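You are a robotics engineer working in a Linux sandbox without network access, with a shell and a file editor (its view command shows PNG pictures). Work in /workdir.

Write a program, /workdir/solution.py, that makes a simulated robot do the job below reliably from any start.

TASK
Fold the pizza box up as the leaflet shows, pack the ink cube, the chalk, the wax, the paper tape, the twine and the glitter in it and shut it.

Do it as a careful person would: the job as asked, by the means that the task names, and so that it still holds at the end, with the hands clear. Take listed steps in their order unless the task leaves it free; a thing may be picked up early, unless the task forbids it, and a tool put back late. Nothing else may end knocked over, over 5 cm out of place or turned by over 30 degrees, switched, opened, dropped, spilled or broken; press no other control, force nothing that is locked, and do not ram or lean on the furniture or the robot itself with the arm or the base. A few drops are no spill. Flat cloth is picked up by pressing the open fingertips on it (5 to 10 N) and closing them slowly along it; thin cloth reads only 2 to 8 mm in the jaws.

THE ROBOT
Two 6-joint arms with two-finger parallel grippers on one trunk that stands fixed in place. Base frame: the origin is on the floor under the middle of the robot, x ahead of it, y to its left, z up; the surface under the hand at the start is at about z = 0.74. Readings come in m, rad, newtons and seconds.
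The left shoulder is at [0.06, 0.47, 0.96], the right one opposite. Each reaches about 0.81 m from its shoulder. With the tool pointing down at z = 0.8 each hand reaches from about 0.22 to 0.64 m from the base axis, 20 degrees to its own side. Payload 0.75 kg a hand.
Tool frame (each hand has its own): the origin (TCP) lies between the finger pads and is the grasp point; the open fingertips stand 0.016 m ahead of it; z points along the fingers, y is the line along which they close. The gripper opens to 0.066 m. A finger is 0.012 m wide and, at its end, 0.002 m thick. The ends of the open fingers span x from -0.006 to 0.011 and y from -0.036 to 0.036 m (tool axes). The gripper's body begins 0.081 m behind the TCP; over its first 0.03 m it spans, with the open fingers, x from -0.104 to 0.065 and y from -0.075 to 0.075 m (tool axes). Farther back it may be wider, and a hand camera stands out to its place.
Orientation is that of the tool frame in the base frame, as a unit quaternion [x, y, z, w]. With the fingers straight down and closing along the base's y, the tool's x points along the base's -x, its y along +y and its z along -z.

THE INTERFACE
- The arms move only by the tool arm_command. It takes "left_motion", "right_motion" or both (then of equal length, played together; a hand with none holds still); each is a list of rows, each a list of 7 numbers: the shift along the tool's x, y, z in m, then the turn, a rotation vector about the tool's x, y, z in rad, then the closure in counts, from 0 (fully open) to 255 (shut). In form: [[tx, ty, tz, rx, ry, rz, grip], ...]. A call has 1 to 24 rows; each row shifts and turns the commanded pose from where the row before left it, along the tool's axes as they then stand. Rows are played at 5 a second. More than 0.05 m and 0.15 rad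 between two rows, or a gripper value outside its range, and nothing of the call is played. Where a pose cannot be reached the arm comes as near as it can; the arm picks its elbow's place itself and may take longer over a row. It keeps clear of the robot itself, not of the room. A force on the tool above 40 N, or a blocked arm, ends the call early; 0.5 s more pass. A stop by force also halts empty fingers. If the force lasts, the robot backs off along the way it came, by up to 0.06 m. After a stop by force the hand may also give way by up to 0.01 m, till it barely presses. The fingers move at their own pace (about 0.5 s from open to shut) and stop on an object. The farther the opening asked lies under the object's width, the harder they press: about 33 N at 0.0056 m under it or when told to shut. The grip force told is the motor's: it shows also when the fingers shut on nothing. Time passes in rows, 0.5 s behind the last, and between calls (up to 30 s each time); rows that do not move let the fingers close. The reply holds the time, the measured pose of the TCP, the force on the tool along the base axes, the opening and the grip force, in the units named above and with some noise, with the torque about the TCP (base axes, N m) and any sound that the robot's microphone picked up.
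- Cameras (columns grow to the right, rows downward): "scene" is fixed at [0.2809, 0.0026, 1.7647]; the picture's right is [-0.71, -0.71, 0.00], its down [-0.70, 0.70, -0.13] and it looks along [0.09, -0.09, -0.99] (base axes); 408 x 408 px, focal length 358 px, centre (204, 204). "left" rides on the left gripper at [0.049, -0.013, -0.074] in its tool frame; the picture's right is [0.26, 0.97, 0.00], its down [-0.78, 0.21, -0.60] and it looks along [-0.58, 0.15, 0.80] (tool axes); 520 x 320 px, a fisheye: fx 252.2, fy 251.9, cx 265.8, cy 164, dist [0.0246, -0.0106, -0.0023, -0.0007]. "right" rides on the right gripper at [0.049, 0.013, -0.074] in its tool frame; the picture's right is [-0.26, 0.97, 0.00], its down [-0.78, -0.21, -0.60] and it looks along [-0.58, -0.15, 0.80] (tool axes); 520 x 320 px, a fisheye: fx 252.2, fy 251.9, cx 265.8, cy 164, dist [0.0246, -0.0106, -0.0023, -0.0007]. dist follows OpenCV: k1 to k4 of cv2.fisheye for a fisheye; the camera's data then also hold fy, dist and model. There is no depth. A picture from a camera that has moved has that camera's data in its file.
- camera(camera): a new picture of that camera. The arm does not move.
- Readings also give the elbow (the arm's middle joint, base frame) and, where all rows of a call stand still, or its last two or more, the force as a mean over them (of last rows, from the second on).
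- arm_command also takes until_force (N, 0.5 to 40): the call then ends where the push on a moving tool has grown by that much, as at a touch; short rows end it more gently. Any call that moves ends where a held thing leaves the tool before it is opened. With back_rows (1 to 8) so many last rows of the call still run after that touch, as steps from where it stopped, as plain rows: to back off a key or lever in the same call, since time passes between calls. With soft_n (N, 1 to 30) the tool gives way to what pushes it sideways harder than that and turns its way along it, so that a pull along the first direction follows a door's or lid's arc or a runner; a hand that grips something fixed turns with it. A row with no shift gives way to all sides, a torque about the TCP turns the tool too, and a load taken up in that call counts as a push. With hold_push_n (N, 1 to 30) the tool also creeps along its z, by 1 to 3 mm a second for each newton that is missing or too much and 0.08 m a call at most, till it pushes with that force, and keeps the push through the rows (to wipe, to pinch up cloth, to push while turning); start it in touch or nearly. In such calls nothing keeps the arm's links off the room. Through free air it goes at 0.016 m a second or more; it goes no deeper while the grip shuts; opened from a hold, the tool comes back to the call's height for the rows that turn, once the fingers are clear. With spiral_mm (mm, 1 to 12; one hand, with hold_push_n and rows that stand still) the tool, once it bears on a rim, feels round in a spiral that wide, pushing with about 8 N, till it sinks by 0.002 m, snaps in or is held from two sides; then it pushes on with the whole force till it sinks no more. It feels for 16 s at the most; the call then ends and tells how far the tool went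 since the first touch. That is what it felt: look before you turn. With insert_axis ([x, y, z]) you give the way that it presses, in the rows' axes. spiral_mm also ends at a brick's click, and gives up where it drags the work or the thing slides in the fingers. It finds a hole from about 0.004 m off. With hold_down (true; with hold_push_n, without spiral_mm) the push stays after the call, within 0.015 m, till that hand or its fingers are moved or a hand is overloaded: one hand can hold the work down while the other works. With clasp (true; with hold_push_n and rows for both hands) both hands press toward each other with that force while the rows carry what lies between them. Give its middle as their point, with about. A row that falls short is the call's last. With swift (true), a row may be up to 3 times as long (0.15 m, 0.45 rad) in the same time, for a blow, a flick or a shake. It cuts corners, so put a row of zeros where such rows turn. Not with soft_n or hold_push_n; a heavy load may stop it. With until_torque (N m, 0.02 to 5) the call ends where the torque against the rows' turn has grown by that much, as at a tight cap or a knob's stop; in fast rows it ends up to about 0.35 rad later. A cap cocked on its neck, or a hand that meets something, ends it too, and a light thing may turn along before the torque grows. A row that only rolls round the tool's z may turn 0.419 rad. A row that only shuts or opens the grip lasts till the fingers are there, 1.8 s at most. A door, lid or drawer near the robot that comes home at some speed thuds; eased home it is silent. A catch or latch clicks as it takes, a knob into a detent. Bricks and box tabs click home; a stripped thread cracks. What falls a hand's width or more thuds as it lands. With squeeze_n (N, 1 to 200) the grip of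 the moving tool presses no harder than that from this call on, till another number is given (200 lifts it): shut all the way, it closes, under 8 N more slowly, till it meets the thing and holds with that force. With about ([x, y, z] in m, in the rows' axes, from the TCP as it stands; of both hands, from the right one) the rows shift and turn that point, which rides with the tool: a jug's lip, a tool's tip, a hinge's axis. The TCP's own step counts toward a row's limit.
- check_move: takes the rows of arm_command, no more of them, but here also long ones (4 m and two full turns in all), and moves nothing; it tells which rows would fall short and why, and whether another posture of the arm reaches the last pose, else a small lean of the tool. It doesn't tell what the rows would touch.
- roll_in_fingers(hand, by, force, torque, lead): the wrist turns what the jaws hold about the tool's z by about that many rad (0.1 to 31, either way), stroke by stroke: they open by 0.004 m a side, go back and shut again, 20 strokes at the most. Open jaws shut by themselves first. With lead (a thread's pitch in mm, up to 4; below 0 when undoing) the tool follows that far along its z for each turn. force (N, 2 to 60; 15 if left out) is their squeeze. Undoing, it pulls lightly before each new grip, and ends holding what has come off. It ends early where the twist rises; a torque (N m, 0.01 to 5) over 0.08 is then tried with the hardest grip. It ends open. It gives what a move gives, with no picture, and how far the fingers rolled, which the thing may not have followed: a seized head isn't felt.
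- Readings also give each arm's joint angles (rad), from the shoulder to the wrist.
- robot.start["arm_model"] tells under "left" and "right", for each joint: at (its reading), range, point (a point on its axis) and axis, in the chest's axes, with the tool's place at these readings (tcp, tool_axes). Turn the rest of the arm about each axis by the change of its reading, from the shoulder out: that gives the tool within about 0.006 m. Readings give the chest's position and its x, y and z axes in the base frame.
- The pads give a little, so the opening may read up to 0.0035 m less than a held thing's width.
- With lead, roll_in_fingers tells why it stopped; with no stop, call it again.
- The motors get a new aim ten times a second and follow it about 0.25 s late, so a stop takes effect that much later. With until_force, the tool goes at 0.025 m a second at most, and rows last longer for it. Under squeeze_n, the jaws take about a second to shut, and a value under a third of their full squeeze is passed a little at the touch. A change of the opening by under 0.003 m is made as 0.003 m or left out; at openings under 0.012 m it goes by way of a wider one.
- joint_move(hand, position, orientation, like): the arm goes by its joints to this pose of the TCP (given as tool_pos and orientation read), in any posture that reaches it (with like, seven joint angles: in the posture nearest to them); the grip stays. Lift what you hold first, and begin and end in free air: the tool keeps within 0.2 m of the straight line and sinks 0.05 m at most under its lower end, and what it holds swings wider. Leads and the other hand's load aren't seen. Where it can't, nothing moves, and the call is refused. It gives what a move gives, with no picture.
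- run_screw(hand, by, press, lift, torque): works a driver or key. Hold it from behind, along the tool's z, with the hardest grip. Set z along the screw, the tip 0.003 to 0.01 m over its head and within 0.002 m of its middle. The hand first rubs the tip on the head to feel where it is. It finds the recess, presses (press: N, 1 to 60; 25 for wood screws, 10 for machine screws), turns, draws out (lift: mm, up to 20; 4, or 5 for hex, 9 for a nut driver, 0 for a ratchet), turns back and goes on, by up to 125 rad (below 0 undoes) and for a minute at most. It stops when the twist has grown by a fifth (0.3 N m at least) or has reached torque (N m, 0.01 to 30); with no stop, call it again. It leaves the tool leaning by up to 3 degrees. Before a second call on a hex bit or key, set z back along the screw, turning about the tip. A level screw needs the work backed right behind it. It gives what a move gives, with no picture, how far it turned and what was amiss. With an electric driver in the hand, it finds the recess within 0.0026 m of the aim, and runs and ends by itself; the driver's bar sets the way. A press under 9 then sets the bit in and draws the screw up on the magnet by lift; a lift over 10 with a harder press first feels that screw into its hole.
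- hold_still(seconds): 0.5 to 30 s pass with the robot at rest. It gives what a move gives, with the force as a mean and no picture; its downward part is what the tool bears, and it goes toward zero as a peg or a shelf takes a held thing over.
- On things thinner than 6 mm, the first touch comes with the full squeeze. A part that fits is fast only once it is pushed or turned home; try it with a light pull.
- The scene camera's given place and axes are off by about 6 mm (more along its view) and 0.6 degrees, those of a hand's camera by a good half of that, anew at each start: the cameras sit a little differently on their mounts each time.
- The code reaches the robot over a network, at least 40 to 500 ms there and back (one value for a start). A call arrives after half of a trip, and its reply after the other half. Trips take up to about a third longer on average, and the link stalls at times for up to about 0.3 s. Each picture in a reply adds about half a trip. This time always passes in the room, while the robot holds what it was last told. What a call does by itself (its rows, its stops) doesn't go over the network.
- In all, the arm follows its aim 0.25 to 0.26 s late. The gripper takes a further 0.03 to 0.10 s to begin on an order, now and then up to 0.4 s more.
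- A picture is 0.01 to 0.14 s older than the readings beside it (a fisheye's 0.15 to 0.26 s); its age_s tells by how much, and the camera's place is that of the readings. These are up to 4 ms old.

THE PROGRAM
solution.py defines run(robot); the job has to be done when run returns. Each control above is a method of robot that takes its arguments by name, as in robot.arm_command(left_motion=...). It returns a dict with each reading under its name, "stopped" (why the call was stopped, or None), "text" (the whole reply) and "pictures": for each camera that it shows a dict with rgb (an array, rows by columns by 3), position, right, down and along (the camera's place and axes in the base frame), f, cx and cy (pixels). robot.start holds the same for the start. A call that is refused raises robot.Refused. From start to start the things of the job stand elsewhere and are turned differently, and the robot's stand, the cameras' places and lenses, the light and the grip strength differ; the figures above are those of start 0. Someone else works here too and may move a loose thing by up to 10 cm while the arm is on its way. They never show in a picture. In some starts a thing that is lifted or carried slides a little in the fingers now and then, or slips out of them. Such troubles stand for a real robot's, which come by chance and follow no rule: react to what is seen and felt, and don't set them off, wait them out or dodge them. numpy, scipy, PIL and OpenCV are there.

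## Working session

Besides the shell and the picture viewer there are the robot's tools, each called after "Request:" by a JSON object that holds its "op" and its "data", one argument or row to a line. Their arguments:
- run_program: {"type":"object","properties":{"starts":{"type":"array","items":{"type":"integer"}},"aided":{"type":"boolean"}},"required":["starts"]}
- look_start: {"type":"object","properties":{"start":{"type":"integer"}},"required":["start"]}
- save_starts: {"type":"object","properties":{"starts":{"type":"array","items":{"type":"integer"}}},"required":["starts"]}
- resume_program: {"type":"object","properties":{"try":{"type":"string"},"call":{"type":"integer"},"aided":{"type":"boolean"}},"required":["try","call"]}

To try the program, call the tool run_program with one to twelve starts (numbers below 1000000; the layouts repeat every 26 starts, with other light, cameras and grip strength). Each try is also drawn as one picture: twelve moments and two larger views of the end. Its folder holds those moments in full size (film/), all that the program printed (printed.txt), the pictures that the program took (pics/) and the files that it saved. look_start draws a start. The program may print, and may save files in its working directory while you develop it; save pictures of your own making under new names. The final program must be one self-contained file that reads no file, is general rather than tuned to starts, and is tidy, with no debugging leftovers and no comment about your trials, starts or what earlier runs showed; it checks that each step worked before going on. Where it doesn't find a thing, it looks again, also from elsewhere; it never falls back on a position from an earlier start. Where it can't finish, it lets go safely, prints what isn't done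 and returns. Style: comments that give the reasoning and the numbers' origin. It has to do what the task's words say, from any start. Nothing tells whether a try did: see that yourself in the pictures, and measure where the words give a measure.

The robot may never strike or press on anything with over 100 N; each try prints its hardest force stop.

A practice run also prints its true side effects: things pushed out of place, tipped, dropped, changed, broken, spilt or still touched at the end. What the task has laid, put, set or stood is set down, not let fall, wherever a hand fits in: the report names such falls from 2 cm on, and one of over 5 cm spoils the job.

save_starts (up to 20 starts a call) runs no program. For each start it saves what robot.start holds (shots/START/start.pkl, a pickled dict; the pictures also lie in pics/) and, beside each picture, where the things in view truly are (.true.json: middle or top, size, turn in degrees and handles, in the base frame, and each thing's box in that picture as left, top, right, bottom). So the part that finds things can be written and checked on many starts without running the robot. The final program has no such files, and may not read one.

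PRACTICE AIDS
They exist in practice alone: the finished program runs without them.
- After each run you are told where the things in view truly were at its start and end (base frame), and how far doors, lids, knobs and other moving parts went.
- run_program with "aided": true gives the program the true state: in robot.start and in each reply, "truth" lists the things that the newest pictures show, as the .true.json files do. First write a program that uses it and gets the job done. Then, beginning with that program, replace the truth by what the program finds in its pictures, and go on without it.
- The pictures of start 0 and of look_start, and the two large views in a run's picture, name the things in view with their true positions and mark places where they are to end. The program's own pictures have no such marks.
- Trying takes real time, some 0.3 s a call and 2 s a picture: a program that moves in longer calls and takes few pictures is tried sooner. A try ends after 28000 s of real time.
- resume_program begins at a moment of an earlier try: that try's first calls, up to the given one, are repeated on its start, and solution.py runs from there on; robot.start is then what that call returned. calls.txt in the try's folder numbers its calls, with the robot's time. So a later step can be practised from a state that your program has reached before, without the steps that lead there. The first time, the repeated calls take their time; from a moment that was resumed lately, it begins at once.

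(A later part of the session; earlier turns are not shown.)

Request:
{"op": "run_program", "data": {
  "starts": [4,6,8,10,11,13,14,16,17,18],
  "aided": true
}}

```text
start 4: the program ran to its end; ended at 1244 s after 564 calls; force stops 0; side effects: none; picture: runs/092_start4/film.png
truly, at the start (base frame, m): pizza box middle [0.375, 0.039, 0.741], turned -100.0 degrees; ink cube middle [0.542, 0.255, 0.757], turned 54.0 degrees; pizza box inside top [0.377, 0.038, 0.743], turned -100.0 degrees; chalk middle [0.477, 0.293, 0.757], turned 59.0 degrees; wax middle [0.413, 0.331, 0.757], turned 64.0 degrees; paper tape middle [0.396, -0.166, 0.757], turned -111.0 degrees; twine middle [0.468, -0.187, 0.757], turned -106.0 degrees; glitter middle [0.54, -0.207, 0.757], turned -101.0 degrees; pizza box left side middle [0.393, 0.143, 0.741], turned to 0.0 degrees (shut 90.0, open 0.0); pizza box left front ear middle [0.305, 0.158, 0.741], turned to 0.0 degrees (shut 90.0, open 0.0); pizza box left back ear middle [0.48, 0.128, 0.741], turned to 0.0 degrees (shut 90.0, open 0.0); pizza box right side middle [0.357, -0.066, 0.741], turned to 0.0 degrees (shut 90.0, open 0.0); pizza box right front ear middle [0.269, -0.05, 0.741], turned to 0.0 degrees (shut 90.0, open 0.0); pizza box front wall middle [0.288, 0.054, 0.741], turned to -0.0 degrees (shut 90.0, open 0.0); first narrow board middle [0.477, 0.293, 0.744], turned 59.0 degrees; pizza box wall top middle [0.265, 0.058, 0.741], turned to -0.0 degrees (shut 90.0, open 0.0)
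truly, at the end (base frame, m): pizza box middle [0.308, -0.003, 0.741], turned -90.0 degrees; pizza box inside top [0.31, -0.003, 0.743], turned -90.0 degrees; first narrow board middle [0.477, 0.293, 0.744], turned 59.0 degrees; second narrow board middle [0.466, -0.187, 0.744], turned -106.0 degrees
truly, parts that move: pizza box left side turns from 90 (shut) to 0 (open) degrees: 0 at the start, 0 to 147 on the way, 89.3 at the end; pizza box left front ear turns from 90 (shut) to 0 (open) degrees: 0 at the start, -29.7 to 150.4 on the way, 89.5 at the end; pizza box left back ear turns from 90 (shut) to 0 (open) degrees: 0 at the start, -29.6 to 150.6 on the way, 89.3 at the end; pizza box right side turns from 90 (shut) to 0 (open) degrees: 0 at the start, 0 to 147.7 on the way, 89.7 at the end; pizza box right front ear turns from 90 (shut) to 0 (open) degrees: 0 at the start, -32.9 to 151.3 on the way, 89.5 at the end; pizza box front wall turns from 90 (shut) to 0 (open) degrees: -0 at the start, -0 to 91.2 on the way, 89.2 at the end; pizza box wall top turns from 90 (shut) to 0 (open) degrees: -0 at the start, -0 to 97 on the way, 84.9 at the end; pizza box right back ear turns from 90 (shut) to 0 (open) degrees: 0 at the start, -32.8 to 151.4 on the way, 85.1 at the end
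The box is folded, packed and shut.

start 6: the program ran to its end; ended at 1159 s after 547 calls; force stops 0; side effects: none; picture: runs/092_start6/film.png
truly, at the start (base frame, m): pizza box middle [0.305, -0.106, 0.741], turned -68.0 degrees; ink cube middle [0.332, 0.176, 0.757], turned -70.0 degrees; pizza box inside top [0.307, -0.105, 0.743], turned -68.0 degrees; chalk middle [0.399, 0.207, 0.757], turned -65.0 degrees; wax middle [0.467, 0.239, 0.757], turned -60.0 degrees; paper tape middle [0.475, -0.417, 0.757], turned -29.0 degrees; twine middle [0.506, -0.349, 0.757], turned -24.0 degrees; glitter middle [0.536, -0.28, 0.757], turned -19.0 degrees; pizza box left back ear middle [0.346, 0.025, 0.741], turned to 0.0 degrees (shut 90.0, open 0.0); pizza box left lid wing middle [0.43, 0.05, 0.741], turned to 0.0 degrees (shut 90.0, open 0.0); pizza box left side middle [0.265, -0.008, 0.741], turned to 0.0 degrees (shut 90.0, open 0.0); pizza box back wall middle [0.387, -0.072, 0.741], turned to -0.0 degrees (shut 90.0, open 0.0); pizza box lid middle [0.464, -0.041, 0.741], turned to 0.0 degrees (shut 90.0, open 0.0); pizza box right side middle [0.345, -0.204, 0.741], turned to 0.0 degrees (shut 90.0, open 0.0); first narrow board middle [0.399, 0.207, 0.744], turned -65.0 degrees; pizza box right back ear middle [0.427, -0.17, 0.741], turned to 0.0 degrees (shut 90.0, open 0.0)
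truly, at the end (base frame, m): pizza box middle [0.348, 0.004, 0.741], turned -85.0 degrees; pizza box inside top [0.349, 0.004, 0.743], turned -85.0 degrees; second narrow board middle [0.504, -0.348, 0.744], turned -25.0 degrees; first narrow board middle [0.399, 0.207, 0.744], turned -65.0 degrees; yellow gift box middle [0.57, 0.718, 0.774], turned -81.0 degrees
truly, parts that move: pizza box left back ear turns from 90 (shut) to 0 (open) degrees: 0 at the start, -25.2 to 150.5 on the way, 89.3 at the end; pizza box left lid wing turns from 90 (shut) to 0 (open) degrees: 0 at the start, 0 to 169 on the way, 94.6 at the end; pizza box left side turns from 90 (shut) to 0 (open) degrees: 0 at the start, 0 to 145.1 on the way, 89.7 at the end; pizza box back wall turns from 90 (shut) to 0 (open) degrees: -0 at the start, -0.3 to 90.5 on the way, 87 at the end; pizza box lid turns from 90 (shut) to 0 (open) degrees: 0 at the start, -0.1 to 96.1 on the way, 96 at the end; pizza box right side turns from 90 (shut) to 0 (open) degrees: 0 at the start, 0 to 150.6 on the way, 88.8 at the end; pizza box right back ear turns from 90 (shut) to 0 (open) degrees: 0 at the start, -43.9 to 149.8 on the way, 89.1 at the end; pizza box right front ear turns from 90 (shut) to 0 (open) degrees: 0 at the start, -44 to 151.4 on the way, 89.5 at the end
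The box is folded, packed and shut.

start 8: the program ran to its end; ended at 1629 s after 602 calls; force stops 1, the hardest at 40 N; side effects: none; picture: runs/092_start8/film.png
truly, at the start (base frame, m): pizza box middle [0.327, 0.049, 0.741], turned -99.0 degrees; ink cube middle [0.526, 0.234, 0.757], turned 52.0 degrees; pizza box inside top [0.328, 0.049, 0.743], turned -99.0 degrees; chalk middle [0.464, 0.275, 0.757], turned 57.0 degrees; wax middle [0.401, 0.317, 0.757], turned 62.0 degrees; paper tape middle [0.52, -0.164, 0.757], turned 129.0 degrees; twine middle [0.466, -0.216, 0.757], turned 134.0 degrees; glitter middle [0.412, -0.268, 0.757], turned 139.0 degrees; pizza box right side middle [0.311, -0.056, 0.741], turned to 0.0 degrees (shut 90.0, open 0.0); pizza box right back ear middle [0.398, -0.069, 0.741], turned to 0.0 degrees (shut 90.0, open 0.0); pizza box right front ear middle [0.222, -0.043, 0.741], turned to 0.0 degrees (shut 90.0, open 0.0); pizza box left front ear middle [0.253, 0.167, 0.741], turned to 0.0 degrees (shut 90.0, open 0.0); pizza box right lid wing middle [0.485, -0.073, 0.741], turned to 0.0 degrees (shut 90.0, open 0.0); pizza box back wall middle [0.414, 0.036, 0.741], turned to -0.0 degrees (shut 90.0, open 0.0); pizza box front wall middle [0.239, 0.062, 0.741], turned to -0.0 degrees (shut 90.0, open 0.0); second narrow board middle [0.466, -0.216, 0.744], turned 134.0 degrees
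truly, at the end (base frame, m): pizza box middle [0.329, 0.002, 0.741], turned -88.0 degrees; pizza box inside top [0.331, 0.002, 0.743], turned -88.0 degrees; first narrow board middle [0.463, 0.276, 0.744], turned 57.0 degrees; second narrow board middle [0.466, -0.216, 0.744], turned 134.0 degrees
truly, parts that move: pizza box right side turns from 90 (shut) to 0 (open) degrees: 0 at the start, 0 to 153.4 on the way, 91.6 at the end; pizza box right back ear turns from 90 (shut) to 0 (open) degrees: 0 at the start, -54.6 to 151 on the way, 89.4 at the end; pizza box right front ear turns from 90 (shut) to 0 (open) degrees: 0 at the start, -54.6 to 150.9 on the way, 89.5 at the end; pizza box left front ear turns from 90 (shut) to 0 (open) degrees: 0 at the start, -37.5 to 151.6 on the way, 89.5 at the end; pizza box right lid wing turns from 90 (shut) to 0 (open) degrees: 0 at the start, 0 to 172 on the way, 98.2 at the end; pizza box back wall turns from 90 (shut) to 0 (open) degrees: -0 at the start, -0.3 to 90.6 on the way, 86.9 at the end; pizza box front wall turns from 90 (shut) to 0 (open) degrees: -0 at the start, -0.1 to 91.2 on the way, 89.2 at the end; pizza box left side turns from 90 (shut) to 0 (open) degrees: 0 at the start, 0 to 148.8 on the way, 89.7 at the end
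fold the left wing up: stopped in row 1 (right hand): the force on the tool passed its limit at 40 N (the readings are from after the stop) (hand on the other arm)
The box is folded, packed and shut.

start 10: the program ran to its end; ended at 1319 s after 564 calls; force stops 0; side effects: none; picture: runs/092_start10/film.png
truly, at the start (base frame, m): pizza box middle [0.35, 0.01, 0.741], turned -67.0 degrees; ink cube middle [0.568, 0.267, 0.757], turned 89.0 degrees; pizza box inside top [0.351, 0.011, 0.743], turned -67.0 degrees; chalk middle [0.493, 0.261, 0.757], turned 94.0 degrees; wax middle [0.418, 0.255, 0.757], turned 99.0 degrees; paper tape middle [0.307, -0.247, 0.757], turned -98.0 degrees; twine middle [0.381, -0.25, 0.757], turned -93.0 degrees; glitter middle [0.456, -0.254, 0.757], turned -88.0 degrees; pizza box left back ear middle [0.39, 0.141, 0.741], turned to 0.0 degrees (shut 90.0, open 0.0); pizza box left side middle [0.309, 0.108, 0.741], turned to 0.0 degrees (shut 90.0, open 0.0); pizza box left lid wing middle [0.474, 0.166, 0.741], turned to 0.0 degrees (shut 90.0, open 0.0); second narrow board middle [0.381, -0.25, 0.744], turned -93.0 degrees; pizza box right front ear middle [0.307, -0.122, 0.741], turned to 0.0 degrees (shut 90.0, open 0.0); pizza box back wall middle [0.432, 0.044, 0.741], turned to -0.0 degrees (shut 90.0, open 0.0); pizza box right side middle [0.391, -0.088, 0.741], turned to 0.0 degrees (shut 90.0, open 0.0); first narrow board middle [0.493, 0.261, 0.744], turned 94.0 degrees
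truly, at the end (base frame, m): pizza box middle [0.329, 0.006, 0.741], turned -87.0 degrees; pizza box inside top [0.331, 0.006, 0.743], turned -87.0 degrees; second narrow board middle [0.381, -0.25, 0.744], turned -93.0 degrees; first narrow board middle [0.493, 0.261, 0.744], turned 94.0 degrees; yellow gift box middle [0.57, 0.768, 0.774], turned -81.0 degrees
truly, parts that move: pizza box left back ear turns from 90 (shut) to 0 (open) degrees: 0 at the start, -43.2 to 151.3 on the way, 89.4 at the end; pizza box left side turns from 90 (shut) to 0 (open) degrees: 0 at the start, 0 to 150.3 on the way, 89.7 at the end; pizza box left lid wing turns from 90 (shut) to 0 (open) degrees: 0 at the start, 0 to 166.9 on the way, 94.7 at the end; pizza box right front ear turns from 90 (shut) to 0 (open) degrees: 0 at the start, -25 to 150.3 on the way, 89.5 at the end; pizza box back wall turns from 90 (shut) to 0 (open) degrees: -0 at the start, -0.4 to 90.6 on the way, 86.9 at the end; pizza box right side turns from 90 (shut) to 0 (open) degrees: 0 at the start, 0 to 145 on the way, 89.7 at the end; pizza box right back ear turns from 90 (shut) to 0 (open) degrees: 0 at the start, -24.9 to 151.7 on the way, 89.3 at the end; pizza box front wall turns from 90 (shut) to 0 (open) degrees: -0 at the start, -0 to 91.7 on the way, 89.3 at the end
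The box is folded, packed and shut.

start 11: the program ran to its end; ended at 1339 s after 548 calls; force stops 0; side effects: none; picture: runs/092_start11/film.png
truly, at the start (base frame, m): pizza box middle [0.342, 0.032, 0.742], turned -98.0 degrees; ink cube middle [0.548, 0.268, 0.757], turned 53.0 degrees; pizza box inside top [0.344, 0.032, 0.743], turned -98.0 degrees; chalk middle [0.484, 0.307, 0.757], turned 58.0 degrees; wax middle [0.42, 0.347, 0.757], turned 63.0 degrees; paper tape middle [0.398, -0.159, 0.758], turned -162.0 degrees; twine middle [0.428, -0.228, 0.758], turned -157.0 degrees; glitter middle [0.457, -0.297, 0.758], turned -152.0 degrees; pizza box right side middle [0.327, -0.073, 0.742], turned to -0.0 degrees (shut 90.0, open 0.0); pizza box left side middle [0.357, 0.137, 0.742], turned to 0.0 degrees (shut 90.0, open 0.0); pizza box right back ear middle [0.415, -0.085, 0.741], turned to -0.0 degrees (shut 90.0, open 0.0); pizza box left front ear middle [0.267, 0.15, 0.742], turned to -0.0 degrees (shut 90.0, open 0.0); pizza box right front ear middle [0.238, -0.06, 0.742], turned to 0.0 degrees (shut 90.0, open 0.0); pizza box left back ear middle [0.444, 0.125, 0.741], turned to 0.0 degrees (shut 90.0, open 0.0); first narrow board middle [0.484, 0.307, 0.744], turned 58.0 degrees; second narrow board middle [0.428, -0.228, 0.744], turned -157.0 degrees
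truly, at the end (base frame, m): pizza box middle [0.322, -0.008, 0.741], turned -86.0 degrees; pizza box inside top [0.324, -0.008, 0.743], turned -86.0 degrees; first narrow board middle [0.484, 0.307, 0.744], turned 58.0 degrees; second narrow board middle [0.428, -0.228, 0.744], turned -157.0 degrees
truly, parts that move: pizza box right side turns from 90 (shut) to 0 (open) degrees: -0 at the start, -0 to 146.3 on the way, 88.6 at the end; pizza box left side turns from 90 (shut) to 0 (open) degrees: 0 at the start, 0 to 146.9 on the way, 89.7 at the end; pizza box right back ear turns from 90 (shut) to 0 (open) degrees: -0 at the start, -27.9 to 151.5 on the way, 89.3 at the end; pizza box left front ear turns from 90 (shut) to 0 (open) degrees: -0 at the start, -29 to 150.5 on the way, 89.5 at the end; pizza box right front ear turns from 90 (shut) to 0 (open) degrees: 0 at the start, -27.9 to 150.8 on the way, 89.5 at the end; pizza box left back ear turns from 90 (shut) to 0 (open) degrees: 0 at the start, -28.9 to 151.3 on the way, 89.4 at the end; pizza box back wall turns from 90 (shut) to 0 (open) degrees: 0 at the start, -0.4 to 90.6 on the way, 86.9 at the end; pizza box right lid wing turns from 90 (shut) to 0 (open) degrees: 0 at the start, 0 to 165.7 on the way, 95.7 at the end
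The box is folded, packed and shut.

start 13: the program ran to its end; ended at 1704 s after 702 calls; force stops 0; side effects: none; picture: runs/092_start13/film.png
truly, at the start (base frame, m): pizza box middle [0.37, 0.01, 0.742], turned -56.0 degrees; ink cube middle [0.54, 0.382, 0.758], turned 137.0 degrees; pizza box inside top [0.371, 0.011, 0.743], turned -56.0 degrees; chalk middle [0.494, 0.323, 0.757], turned 142.0 degrees; wax middle [0.448, 0.264, 0.757], turned 147.0 degrees; paper tape middle [0.433, -0.171, 0.758], turned 171.0 degrees; twine middle [0.427, -0.246, 0.758], turned 176.0 degrees; glitter middle [0.421, -0.321, 0.758], turned -179.0 degrees; pizza box left side middle [0.31, 0.097, 0.742], turned to 0.0 degrees (shut 90.0, open 0.0); pizza box left back ear middle [0.383, 0.147, 0.742], turned to 0.0 degrees (shut 90.0, open 0.0); pizza box right front ear middle [0.356, -0.129, 0.741], turned to 0.0 degrees (shut 90.0, open 0.0); pizza box front wall middle [0.297, -0.041, 0.741], turned to 0.0 degrees (shut 90.0, open 0.0); pizza box wall top middle [0.278, -0.053, 0.741], turned to 0.0 degrees (shut 90.0, open 0.0); pizza box left front ear middle [0.236, 0.046, 0.742], turned to 0.0 degrees (shut 90.0, open 0.0); pizza box inner wall middle [0.259, -0.066, 0.741], turned to 0.0 degrees (shut 90.0, open 0.0); pizza box back wall middle [0.443, 0.06, 0.742], turned to -0.0 degrees (shut 90.0, open 0.0)
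truly, at the end (base frame, m): pizza box middle [0.292, -0.001, 0.741], turned -100.0 degrees; ink cube middle [0.279, 0.046, 0.752], turned 80.0 degrees; pizza box inside top [0.294, -0.002, 0.743], turned -100.0 degrees; wax middle [0.321, -0.01, 0.752], turned 80.0 degrees; paper tape middle [0.262, -0.045, 0.752], turned 176.0 degrees; twine middle [0.319, -0.059, 0.752], turned 153.0 degrees; glitter middle [0.267, 0.0, 0.752], turned 142.0 degrees; first narrow board middle [0.508, 0.322, 0.744], turned 148.0 degrees; second narrow board middle [0.427, -0.247, 0.744], turned 176.0 degrees
truly, parts that move: pizza box left side turns from 90 (shut) to 0 (open) degrees: 0 at the start, 0 to 145.3 on the way, 90 at the end; pizza box left back ear turns from 90 (shut) to 0 (open) degrees: 0 at the start, -25.7 to 150.7 on the way, 89.3 at the end; pizza box right front ear turns from 90 (shut) to 0 (open) degrees: 0 at the start, -27.9 to 149.9 on the way, 89.5 at the end; pizza box front wall turns from 90 (shut) to 0 (open) degrees: 0 at the start, 0 to 91.7 on the way, 89.2 at the end; pizza box wall top turns from 90 (shut) to 0 (open) degrees: 0 at the start, -0.5 to 88.8 on the way, 86.1 at the end; pizza box left front ear turns from 90 (shut) to 0 (open) degrees: 0 at the start, -25.7 to 150.4 on the way, 89.5 at the end; pizza box inner wall turns from 90 (shut) to 0 (open) degrees: 0 at the start, -0.5 to 120.3 on the way, 92.8 at the end; pizza box back wall turns from 90 (shut) to 0 (open) degrees: -0 at the start, -0.3 to 90.6 on the way, 86.9 at the end
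raise the front wall: not as it should be yet
fold the lid's flap up: not as it should be yet
fold the lid's flap up: not as it should be yet
The box is folded, packed and shut.

start 14: the program ran to its end; ended at 1418 s after 612 calls; force stops 1, the hardest at 40 N; side effects: none; picture: runs/092_start14/film.png
truly, at the start (base frame, m): pizza box middle [0.348, 0.047, 0.741], turned -82.0 degrees; ink cube middle [0.475, 0.248, 0.757], turned -98.0 degrees; pizza box inside top [0.35, 0.047, 0.743], turned -82.0 degrees; chalk middle [0.55, 0.243, 0.757], turned -93.0 degrees; wax middle [0.625, 0.239, 0.757], turned -88.0 degrees; paper tape middle [0.563, -0.152, 0.757], turned 166.0 degrees; twine middle [0.552, -0.226, 0.757], turned 171.0 degrees; glitter middle [0.54, -0.3, 0.757], turned 176.0 degrees; pizza box left back ear middle [0.421, 0.164, 0.741], turned to 0.0 degrees (shut 90.0, open 0.0); pizza box left lid wing middle [0.508, 0.167, 0.741], turned to 0.0 degrees (shut 90.0, open 0.0); first narrow board middle [0.55, 0.243, 0.744], turned -93.0 degrees; pizza box left side middle [0.333, 0.152, 0.741], turned to 0.0 degrees (shut 90.0, open 0.0); pizza box right front ear middle [0.274, -0.07, 0.741], turned to 0.0 degrees (shut 90.0, open 0.0); pizza box back wall middle [0.436, 0.059, 0.741], turned to -0.0 degrees (shut 90.0, open 0.0); pizza box lid middle [0.519, 0.071, 0.741], turned to 0.0 degrees (shut 90.0, open 0.0); pizza box right side middle [0.363, -0.058, 0.741], turned to 0.0 degrees (shut 90.0, open 0.0)
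truly, at the end (base frame, m): pizza box middle [0.315, -0.009, 0.741], turned -94.0 degrees; ink cube middle [0.298, 0.043, 0.752], turned -95.0 degrees; pizza box inside top [0.317, -0.009, 0.743], turned -94.0 degrees; paper tape middle [0.288, -0.056, 0.752], turned 177.0 degrees; twine middle [0.347, -0.061, 0.752], turned 152.0 degrees; glitter middle [0.292, -0.01, 0.752], turned 171.0 degrees; first narrow board middle [0.55, 0.243, 0.744], turned -93.0 degrees; second narrow board middle [0.551, -0.226, 0.744], turned 171.0 degrees
truly, parts that move: pizza box left back ear turns from 90 (shut) to 0 (open) degrees: 0 at the start, -29 to 151.3 on the way, 89.3 at the end; pizza box left lid wing turns from 90 (shut) to 0 (open) degrees: 0 at the start, 0 to 167.2 on the way, 94.9 at the end; pizza box left side turns from 90 (shut) to 0 (open) degrees: 0 at the start, 0 to 146.9 on the way, 89.7 at the end; pizza box right front ear turns from 90 (shut) to 0 (open) degrees: 0 at the start, -23.3 to 151.7 on the way, 89.5 at the end; pizza box back wall turns from 90 (shut) to 0 (open) degrees: -0 at the start, -0.2 to 90.6 on the way, 87 at the end; pizza box lid turns from 90 (shut) to 0 (open) degrees: 0 at the start, -0.3 to 96 on the way, 96 at the end; pizza box right side turns from 90 (shut) to 0 (open) degrees: 0 at the start, 0 to 144.4 on the way, 88.7 at the end; pizza box front wall turns from 90 (shut) to 0 (open) degrees: -0 at the start, -0 to 90.8 on the way, 89.2 at the end
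fold the right wing up: stopped in row 3 (right hand): the force on the tool passed its limit at 40 N (the readings are from after the stop) (hand on the other arm)
The box is folded, packed and shut.

start 16: the program ran to its end; ended at 1648 s after 685 calls; force stops 3, the hardest at 40 N; side effects: none; picture: runs/092_start16/film.png
truly, at the start (base frame, m): pizza box middle [0.397, -0.113, 0.741], turned -122.0 degrees; ink cube middle [0.595, 0.163, 0.757], turned 91.0 degrees; pizza box inside top [0.398, -0.114, 0.743], turned -122.0 degrees; chalk middle [0.521, 0.156, 0.757], turned 96.0 degrees; wax middle [0.446, 0.148, 0.757], turned 101.0 degrees; paper tape middle [0.315, -0.325, 0.757], turned -149.0 degrees; twine middle [0.358, -0.386, 0.757], turned -144.0 degrees; glitter middle [0.402, -0.447, 0.757], turned -139.0 degrees; pizza box left front ear middle [0.377, 0.025, 0.741], turned to 0.0 degrees (shut 90.0, open 0.0); pizza box right lid wing middle [0.493, -0.288, 0.741], turned to 0.0 degrees (shut 90.0, open 0.0); pizza box right back ear middle [0.415, -0.249, 0.741], turned to 0.0 degrees (shut 90.0, open 0.0); pizza box wall top middle [0.302, -0.053, 0.741], turned to -0.0 degrees (shut 90.0, open 0.0); pizza box inner wall middle [0.283, -0.041, 0.741], turned to 0.0 degrees (shut 90.0, open 0.0); pizza box front wall middle [0.321, -0.065, 0.741], turned to -0.0 degrees (shut 90.0, open 0.0); pizza box left side middle [0.453, -0.023, 0.741], turned to 0.0 degrees (shut 90.0, open 0.0); second narrow board middle [0.358, -0.386, 0.744], turned -144.0 degrees
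truly, at the end (base frame, m): pizza box middle [0.326, 0.002, 0.741], turned -96.0 degrees; pizza box inside top [0.327, 0.002, 0.743], turned -96.0 degrees; chalk middle [0.31, 0.056, 0.752], turned 84.0 degrees; wax middle [0.306, 0.0, 0.752], turned 84.0 degrees; paper tape middle [0.296, -0.045, 0.752], turned -157.0 degrees; twine middle [0.357, -0.051, 0.752], turned -134.0 degrees; glitter middle [0.361, -0.004, 0.752], turned -177.0 degrees; second narrow board middle [0.358, -0.386, 0.744], turned -144.0 degrees
truly, parts that move: pizza box left front ear turns from 90 (shut) to 0 (open) degrees: 0 at the start, -28 to 150 on the way, 89.5 at the end; pizza box right lid wing turns from 90 (shut) to 0 (open) degrees: 0 at the start, 0 to 171.5 on the way, 91.5 at the end; pizza box right back ear turns from 90 (shut) to 0 (open) degrees: 0 at the start, -61.5 to 151 on the way, 85.5 at the end; pizza box wall top turns from 90 (shut) to 0 (open) degrees: -0 at the start, -0 to 98.5 on the way, 84.3 at the end; pizza box inner wall turns from 90 (shut) to 0 (open) degrees: 0 at the start, -3.6 to 119.3 on the way, 94.6 at the end; pizza box front wall turns from 90 (shut) to 0 (open) degrees: -0 at the start, -0 to 91 on the way, 89.2 at the end; pizza box left side turns from 90 (shut) to 0 (open) degrees: 0 at the start, 0 to 146.6 on the way, 89.7 at the end; pizza box lid turns from 90 (shut) to 0 (open) degrees: 0 at the start, -0.2 to 96 on the way, 96 at the end
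fold the right side up: stopped in row 2 (left hand): the force on the tool passed its limit at 40 N (the readings are from after the stop)
fold the left side up: stopped in row 4 (right hand): the force on the tool passed its limit at 40 N (the readings are from after the stop)
roll the front wall over and lock it: stopped in row 2 (right hand): the force on the tool passed its limit at 40 N (the readings are from after the stop)
The box is folded, packed and shut.

start 17: the program ran to its end; ended at 1436 s after 563 calls; force stops 0; side effects: none; picture: runs/092_start17/film.png
truly, at the start (base frame, m): pizza box middle [0.351, 0.067, 0.742], turned -80.0 degrees; ink cube middle [0.368, 0.248, 0.758], turned -71.0 degrees; pizza box inside top [0.353, 0.067, 0.743], turned -80.0 degrees; chalk middle [0.437, 0.278, 0.757], turned -66.0 degrees; wax middle [0.505, 0.308, 0.757], turned -61.0 degrees; paper tape middle [0.411, -0.283, 0.757], turned -58.0 degrees; twine middle [0.471, -0.237, 0.757], turned -53.0 degrees; glitter middle [0.53, -0.192, 0.757], turned -48.0 degrees; pizza box right side middle [0.369, -0.037, 0.742], turned to -0.0 degrees (shut 90.0, open 0.0); pizza box right front ear middle [0.281, -0.053, 0.742], turned to -0.0 degrees (shut 90.0, open 0.0); pizza box right back ear middle [0.456, -0.022, 0.742], turned to 0.0 degrees (shut 90.0, open 0.0); pizza box left side middle [0.332, 0.172, 0.742], turned to -0.0 degrees (shut 90.0, open 0.0); pizza box left back ear middle [0.419, 0.187, 0.742], turned to 0.0 degrees (shut 90.0, open 0.0); pizza box front wall middle [0.263, 0.052, 0.742], turned to 0.0 degrees (shut 90.0, open 0.0); first narrow board middle [0.437, 0.278, 0.744], turned -67.0 degrees; pizza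 box wall top middle [0.241, 0.048, 0.742], turned to 0.0 degrees (shut 90.0, open 0.0)
truly, at the end (base frame, m): pizza box middle [0.323, -0.004, 0.741], turned -85.0 degrees; pizza box inside top [0.325, -0.003, 0.743], turned -85.0 degrees; first narrow board middle [0.437, 0.276, 0.744], turned -66.0 degrees; second narrow board middle [0.47, -0.238, 0.744], turned -53.0 degrees
truly, parts that move: pizza box right side turns from 90 (shut) to 0 (open) degrees: -0 at the start, -0 to 146 on the way, 89.7 at the end; pizza box right front ear turns from 90 (shut) to 0 (open) degrees: -0 at the start, -27.8 to 151.1 on the way, 89.5 at the end; pizza box right back ear turns from 90 (shut) to 0 (open) degrees: 0 at the start, -27.8 to 152.7 on the way, 89.3 at the end; pizza box left side turns from 90 (shut) to 0 (open) degrees: -0 at the start, -0 to 147 on the way, 89.4 at the end; pizza box left back ear turns from 90 (shut) to 0 (open) degrees: 0 at the start, -29.5 to 151.2 on the way, 85.7 at the end; pizza box front wall turns from 90 (shut) to 0 (open) degrees: 0 at the start, 0 to 91.1 on the way, 89.2 at the end; pizza box wall top turns from 90 (shut) to 0 (open) degrees: 0 at the start, 0 to 97.3 on the way, 91.1 at the end; pizza box inner wall turns from 90 (shut) to 0 (open) degrees: 0 at the start, 0 to 119.8 on the way, 87.9 at the end
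The box is folded, packed and shut.

start 18: the program ran to its end; ended at 892 s after 369 calls; force stops 0; side effects: none; picture: runs/092_start18/film.png
truly, at the start (base frame, m): pizza box middle [0.369, -0.066, 0.741], turned -106.0 degrees; ink cube middle [0.56, 0.133, 0.757], turned 88.0 degrees; pizza box inside top [0.371, -0.067, 0.743], turned -106.0 degrees; chalk middle [0.485, 0.129, 0.757], turned 93.0 degrees; wax middle [0.411, 0.125, 0.757], turned 98.0 degrees; paper tape middle [0.528, -0.403, 0.757], turned 74.0 degrees; twine middle [0.454, -0.389, 0.757], turned 79.0 degrees; glitter middle [0.38, -0.375, 0.757], turned 84.0 degrees; pizza box left front ear middle [0.312, 0.061, 0.741], turned to 0.0 degrees (shut 90.0, open 0.0); pizza box left side middle [0.399, 0.036, 0.741], turned to 0.0 degrees (shut 90.0, open 0.0); pizza box front wall middle [0.284, -0.042, 0.741], turned to -0.0 degrees (shut 90.0, open 0.0); pizza box wall top middle [0.262, -0.035, 0.741], turned to -0.0 degrees (shut 90.0, open 0.0); pizza box inner wall middle [0.24, -0.029, 0.741], turned to 0.0 degrees (shut 90.0, open 0.0); pizza box left back ear middle [0.483, 0.011, 0.741], turned to 0.0 degrees (shut 90.0, open 0.0); first narrow board middle [0.485, 0.129, 0.744], turned 93.0 degrees; pizza box right side middle [0.34, -0.168, 0.741], turned to 0.0 degrees (shut 90.0, open 0.0)
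truly, at the end (base frame, m): pizza box middle [0.348, -0.052, 0.741], turned -139.0 degrees; ink cube middle [0.56, 0.133, 0.757], turned 88.0 degrees; pizza box inside top [0.349, -0.054, 0.743], turned -139.0 degrees; chalk middle [0.485, 0.129, 0.757], turned 93.0 degrees; wax middle [0.411, 0.125, 0.757], turned 98.0 degrees; paper tape middle [0.528, -0.403, 0.757], turned 74.0 degrees; twine middle [0.454, -0.389, 0.757], turned 79.0 degrees; glitter middle [0.38, -0.375, 0.757], turned 84.0 degrees; second narrow board middle [0.454, -0.389, 0.744], turned 79.0 degrees; pizza box right lid wing middle [0.39, -0.247, 0.742], turned to -0.0 degrees (shut 90.0, open 0.0); yellow gift box middle [0.57, 0.668, 0.774], turned -81.0 degrees; pizza box lid flap middle [0.513, -0.241, 0.741], turned to -0.0 degrees (shut 90.0, open 0.0); pizza box right back ear middle [0.342, -0.147, 0.763], turned to 84.9 degrees (shut 90.0, open 0.0); pizza box lid middle [0.461, -0.182, 0.742], turned to -0.0 degrees (shut 90.0, open 0.0); pizza box right side middle [0.281, -0.111, 0.761], turned to 82.8 degrees (shut 90.0, open 0.0)
truly, parts that move: pizza box left front ear turns from 90 (shut) to 0 (open) degrees: 0 at the start, -26.9 to 151.5 on the way, 85.3 at the end; pizza box left side turns from 90 (shut) to 0 (open) degrees: 0 at the start, 0 to 145.7 on the way, 84 at the end; pizza box front wall turns from 90 (shut) to 0 (open) degrees: -0 at the start, -0.2 to 14 on the way, 0 at the end; pizza box wall top turns from 90 (shut) to 0 (open) degrees: -0 at the start, -0 to 41.3 on the way, 18.1 at the end; pizza box inner wall turns from 90 (shut) to 0 (open) degrees: 0 at the start, 0 to 17.7 on the way, 4.6 at the end; pizza box left back ear turns from 90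 (shut) to 0 (open) degrees: 0 at the start, -26.8 to 151.1 on the way, 85.7 at the end; pizza box right side turns from 90 (shut) to 0 (open) degrees: 0 at the start, 0 to 146.9 on the way, 82.8 at the end; pizza box right back ear turns from 90 (shut) to 0 (open) degrees: 0 at the start, -29.2 to 150.1 on the way, 84.9 at the end
raise the front wall: its edge slipped off the finger
raise the front wall: its edge slipped off the finger
raise the front wall: its edge slipped off the finger
raise the front wall: its edge slipped off the finger
raise the front wall: its edge slipped off the finger
raise the front wall: its edge slipped off the finger
Not done: raise the front wall; roll the front wall over and lock it; fold the right wing up; fold the left wing up; fold the lid's flap up; raise the back wall; make room for the lid; pack the ink cube; pack the chalk; pack the wax; pack the paper tape; pack the twine; pack the glitter; see that all is in the box; shut the lid
```

```bash
cd /workdir && ls && wc -l src/*.py && grep -E "PRINT|!!" runs/092_start18/log.txt | cut -c1-260 | tail -70
```

```text
__pycache__
an1.py
an2.py
an3.py
an4.py
an5.py
an6.py
an7.py
boxm.py
cam0.py
dry.py
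e1.py
e2.py
ed.py
ex
f_a.txt
f_b.txt
fake.py
fake1.txt
fits.pkl
kin.py
last.sh
lay.py
lg.sh
lib0.py
lifts.py
mk.sh
mont.py
old
pics
pics.py
runs
seg.sh
shots
solution.py
src
src_073
src_077
src_085
src_086
src_090
src_old
start0
t1.py
t10.py
t11.py
t12.py
t13.py
t14.py
t15.py
t16.py
t17.py
t18.py
t2.py
t20.py
t21.py
t22.py
t22.sh
t23.py
t24.py
t25.py
t26.py
t27.py
t28.py
t29.py
t3.py
t30.py
t31.py
t32.py
t33.py
t4.py
t5.py
t6.py
t7.py
t8.py
t9.py
t_ik.py
t_lay.py
t_plan.py
top.py
v
vt.py
    87 src/10_geom.py
   176 src/20_arm.py
   138 src/25_hull.py
   190 src/30_box.py
   148 src/40_vision.py
   168 src/42_top.py
   174 src/45_estimate.py
   109 src/50_hands.py
   379 src/60_strokes.py
   440 src/70_job.py
   300 src/80_fold.py
   202 src/85_pack.py
    85 src/90_run.py
   207 src/dbg.py
  2803 total
PRINT raise the front wall: its edge slipped off the finger
PRINT raise the front wall: its edge slipped off the finger
PRINT raise the front wall: its edge slipped off the finger
PRINT raise the front wall: its edge slipped off the finger
PRINT raise the front wall: its edge slipped off the finger
PRINT raise the front wall: its edge slipped off the finger
PRINT Not done: raise the front wall; roll the front wall over and lock it; fold the right wing up; fold the left wing up; fold the lid's flap up; raise the back wall; make room for the lid; pack the ink cube; pack the chalk; pack the wax; pack the paper tape;
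```

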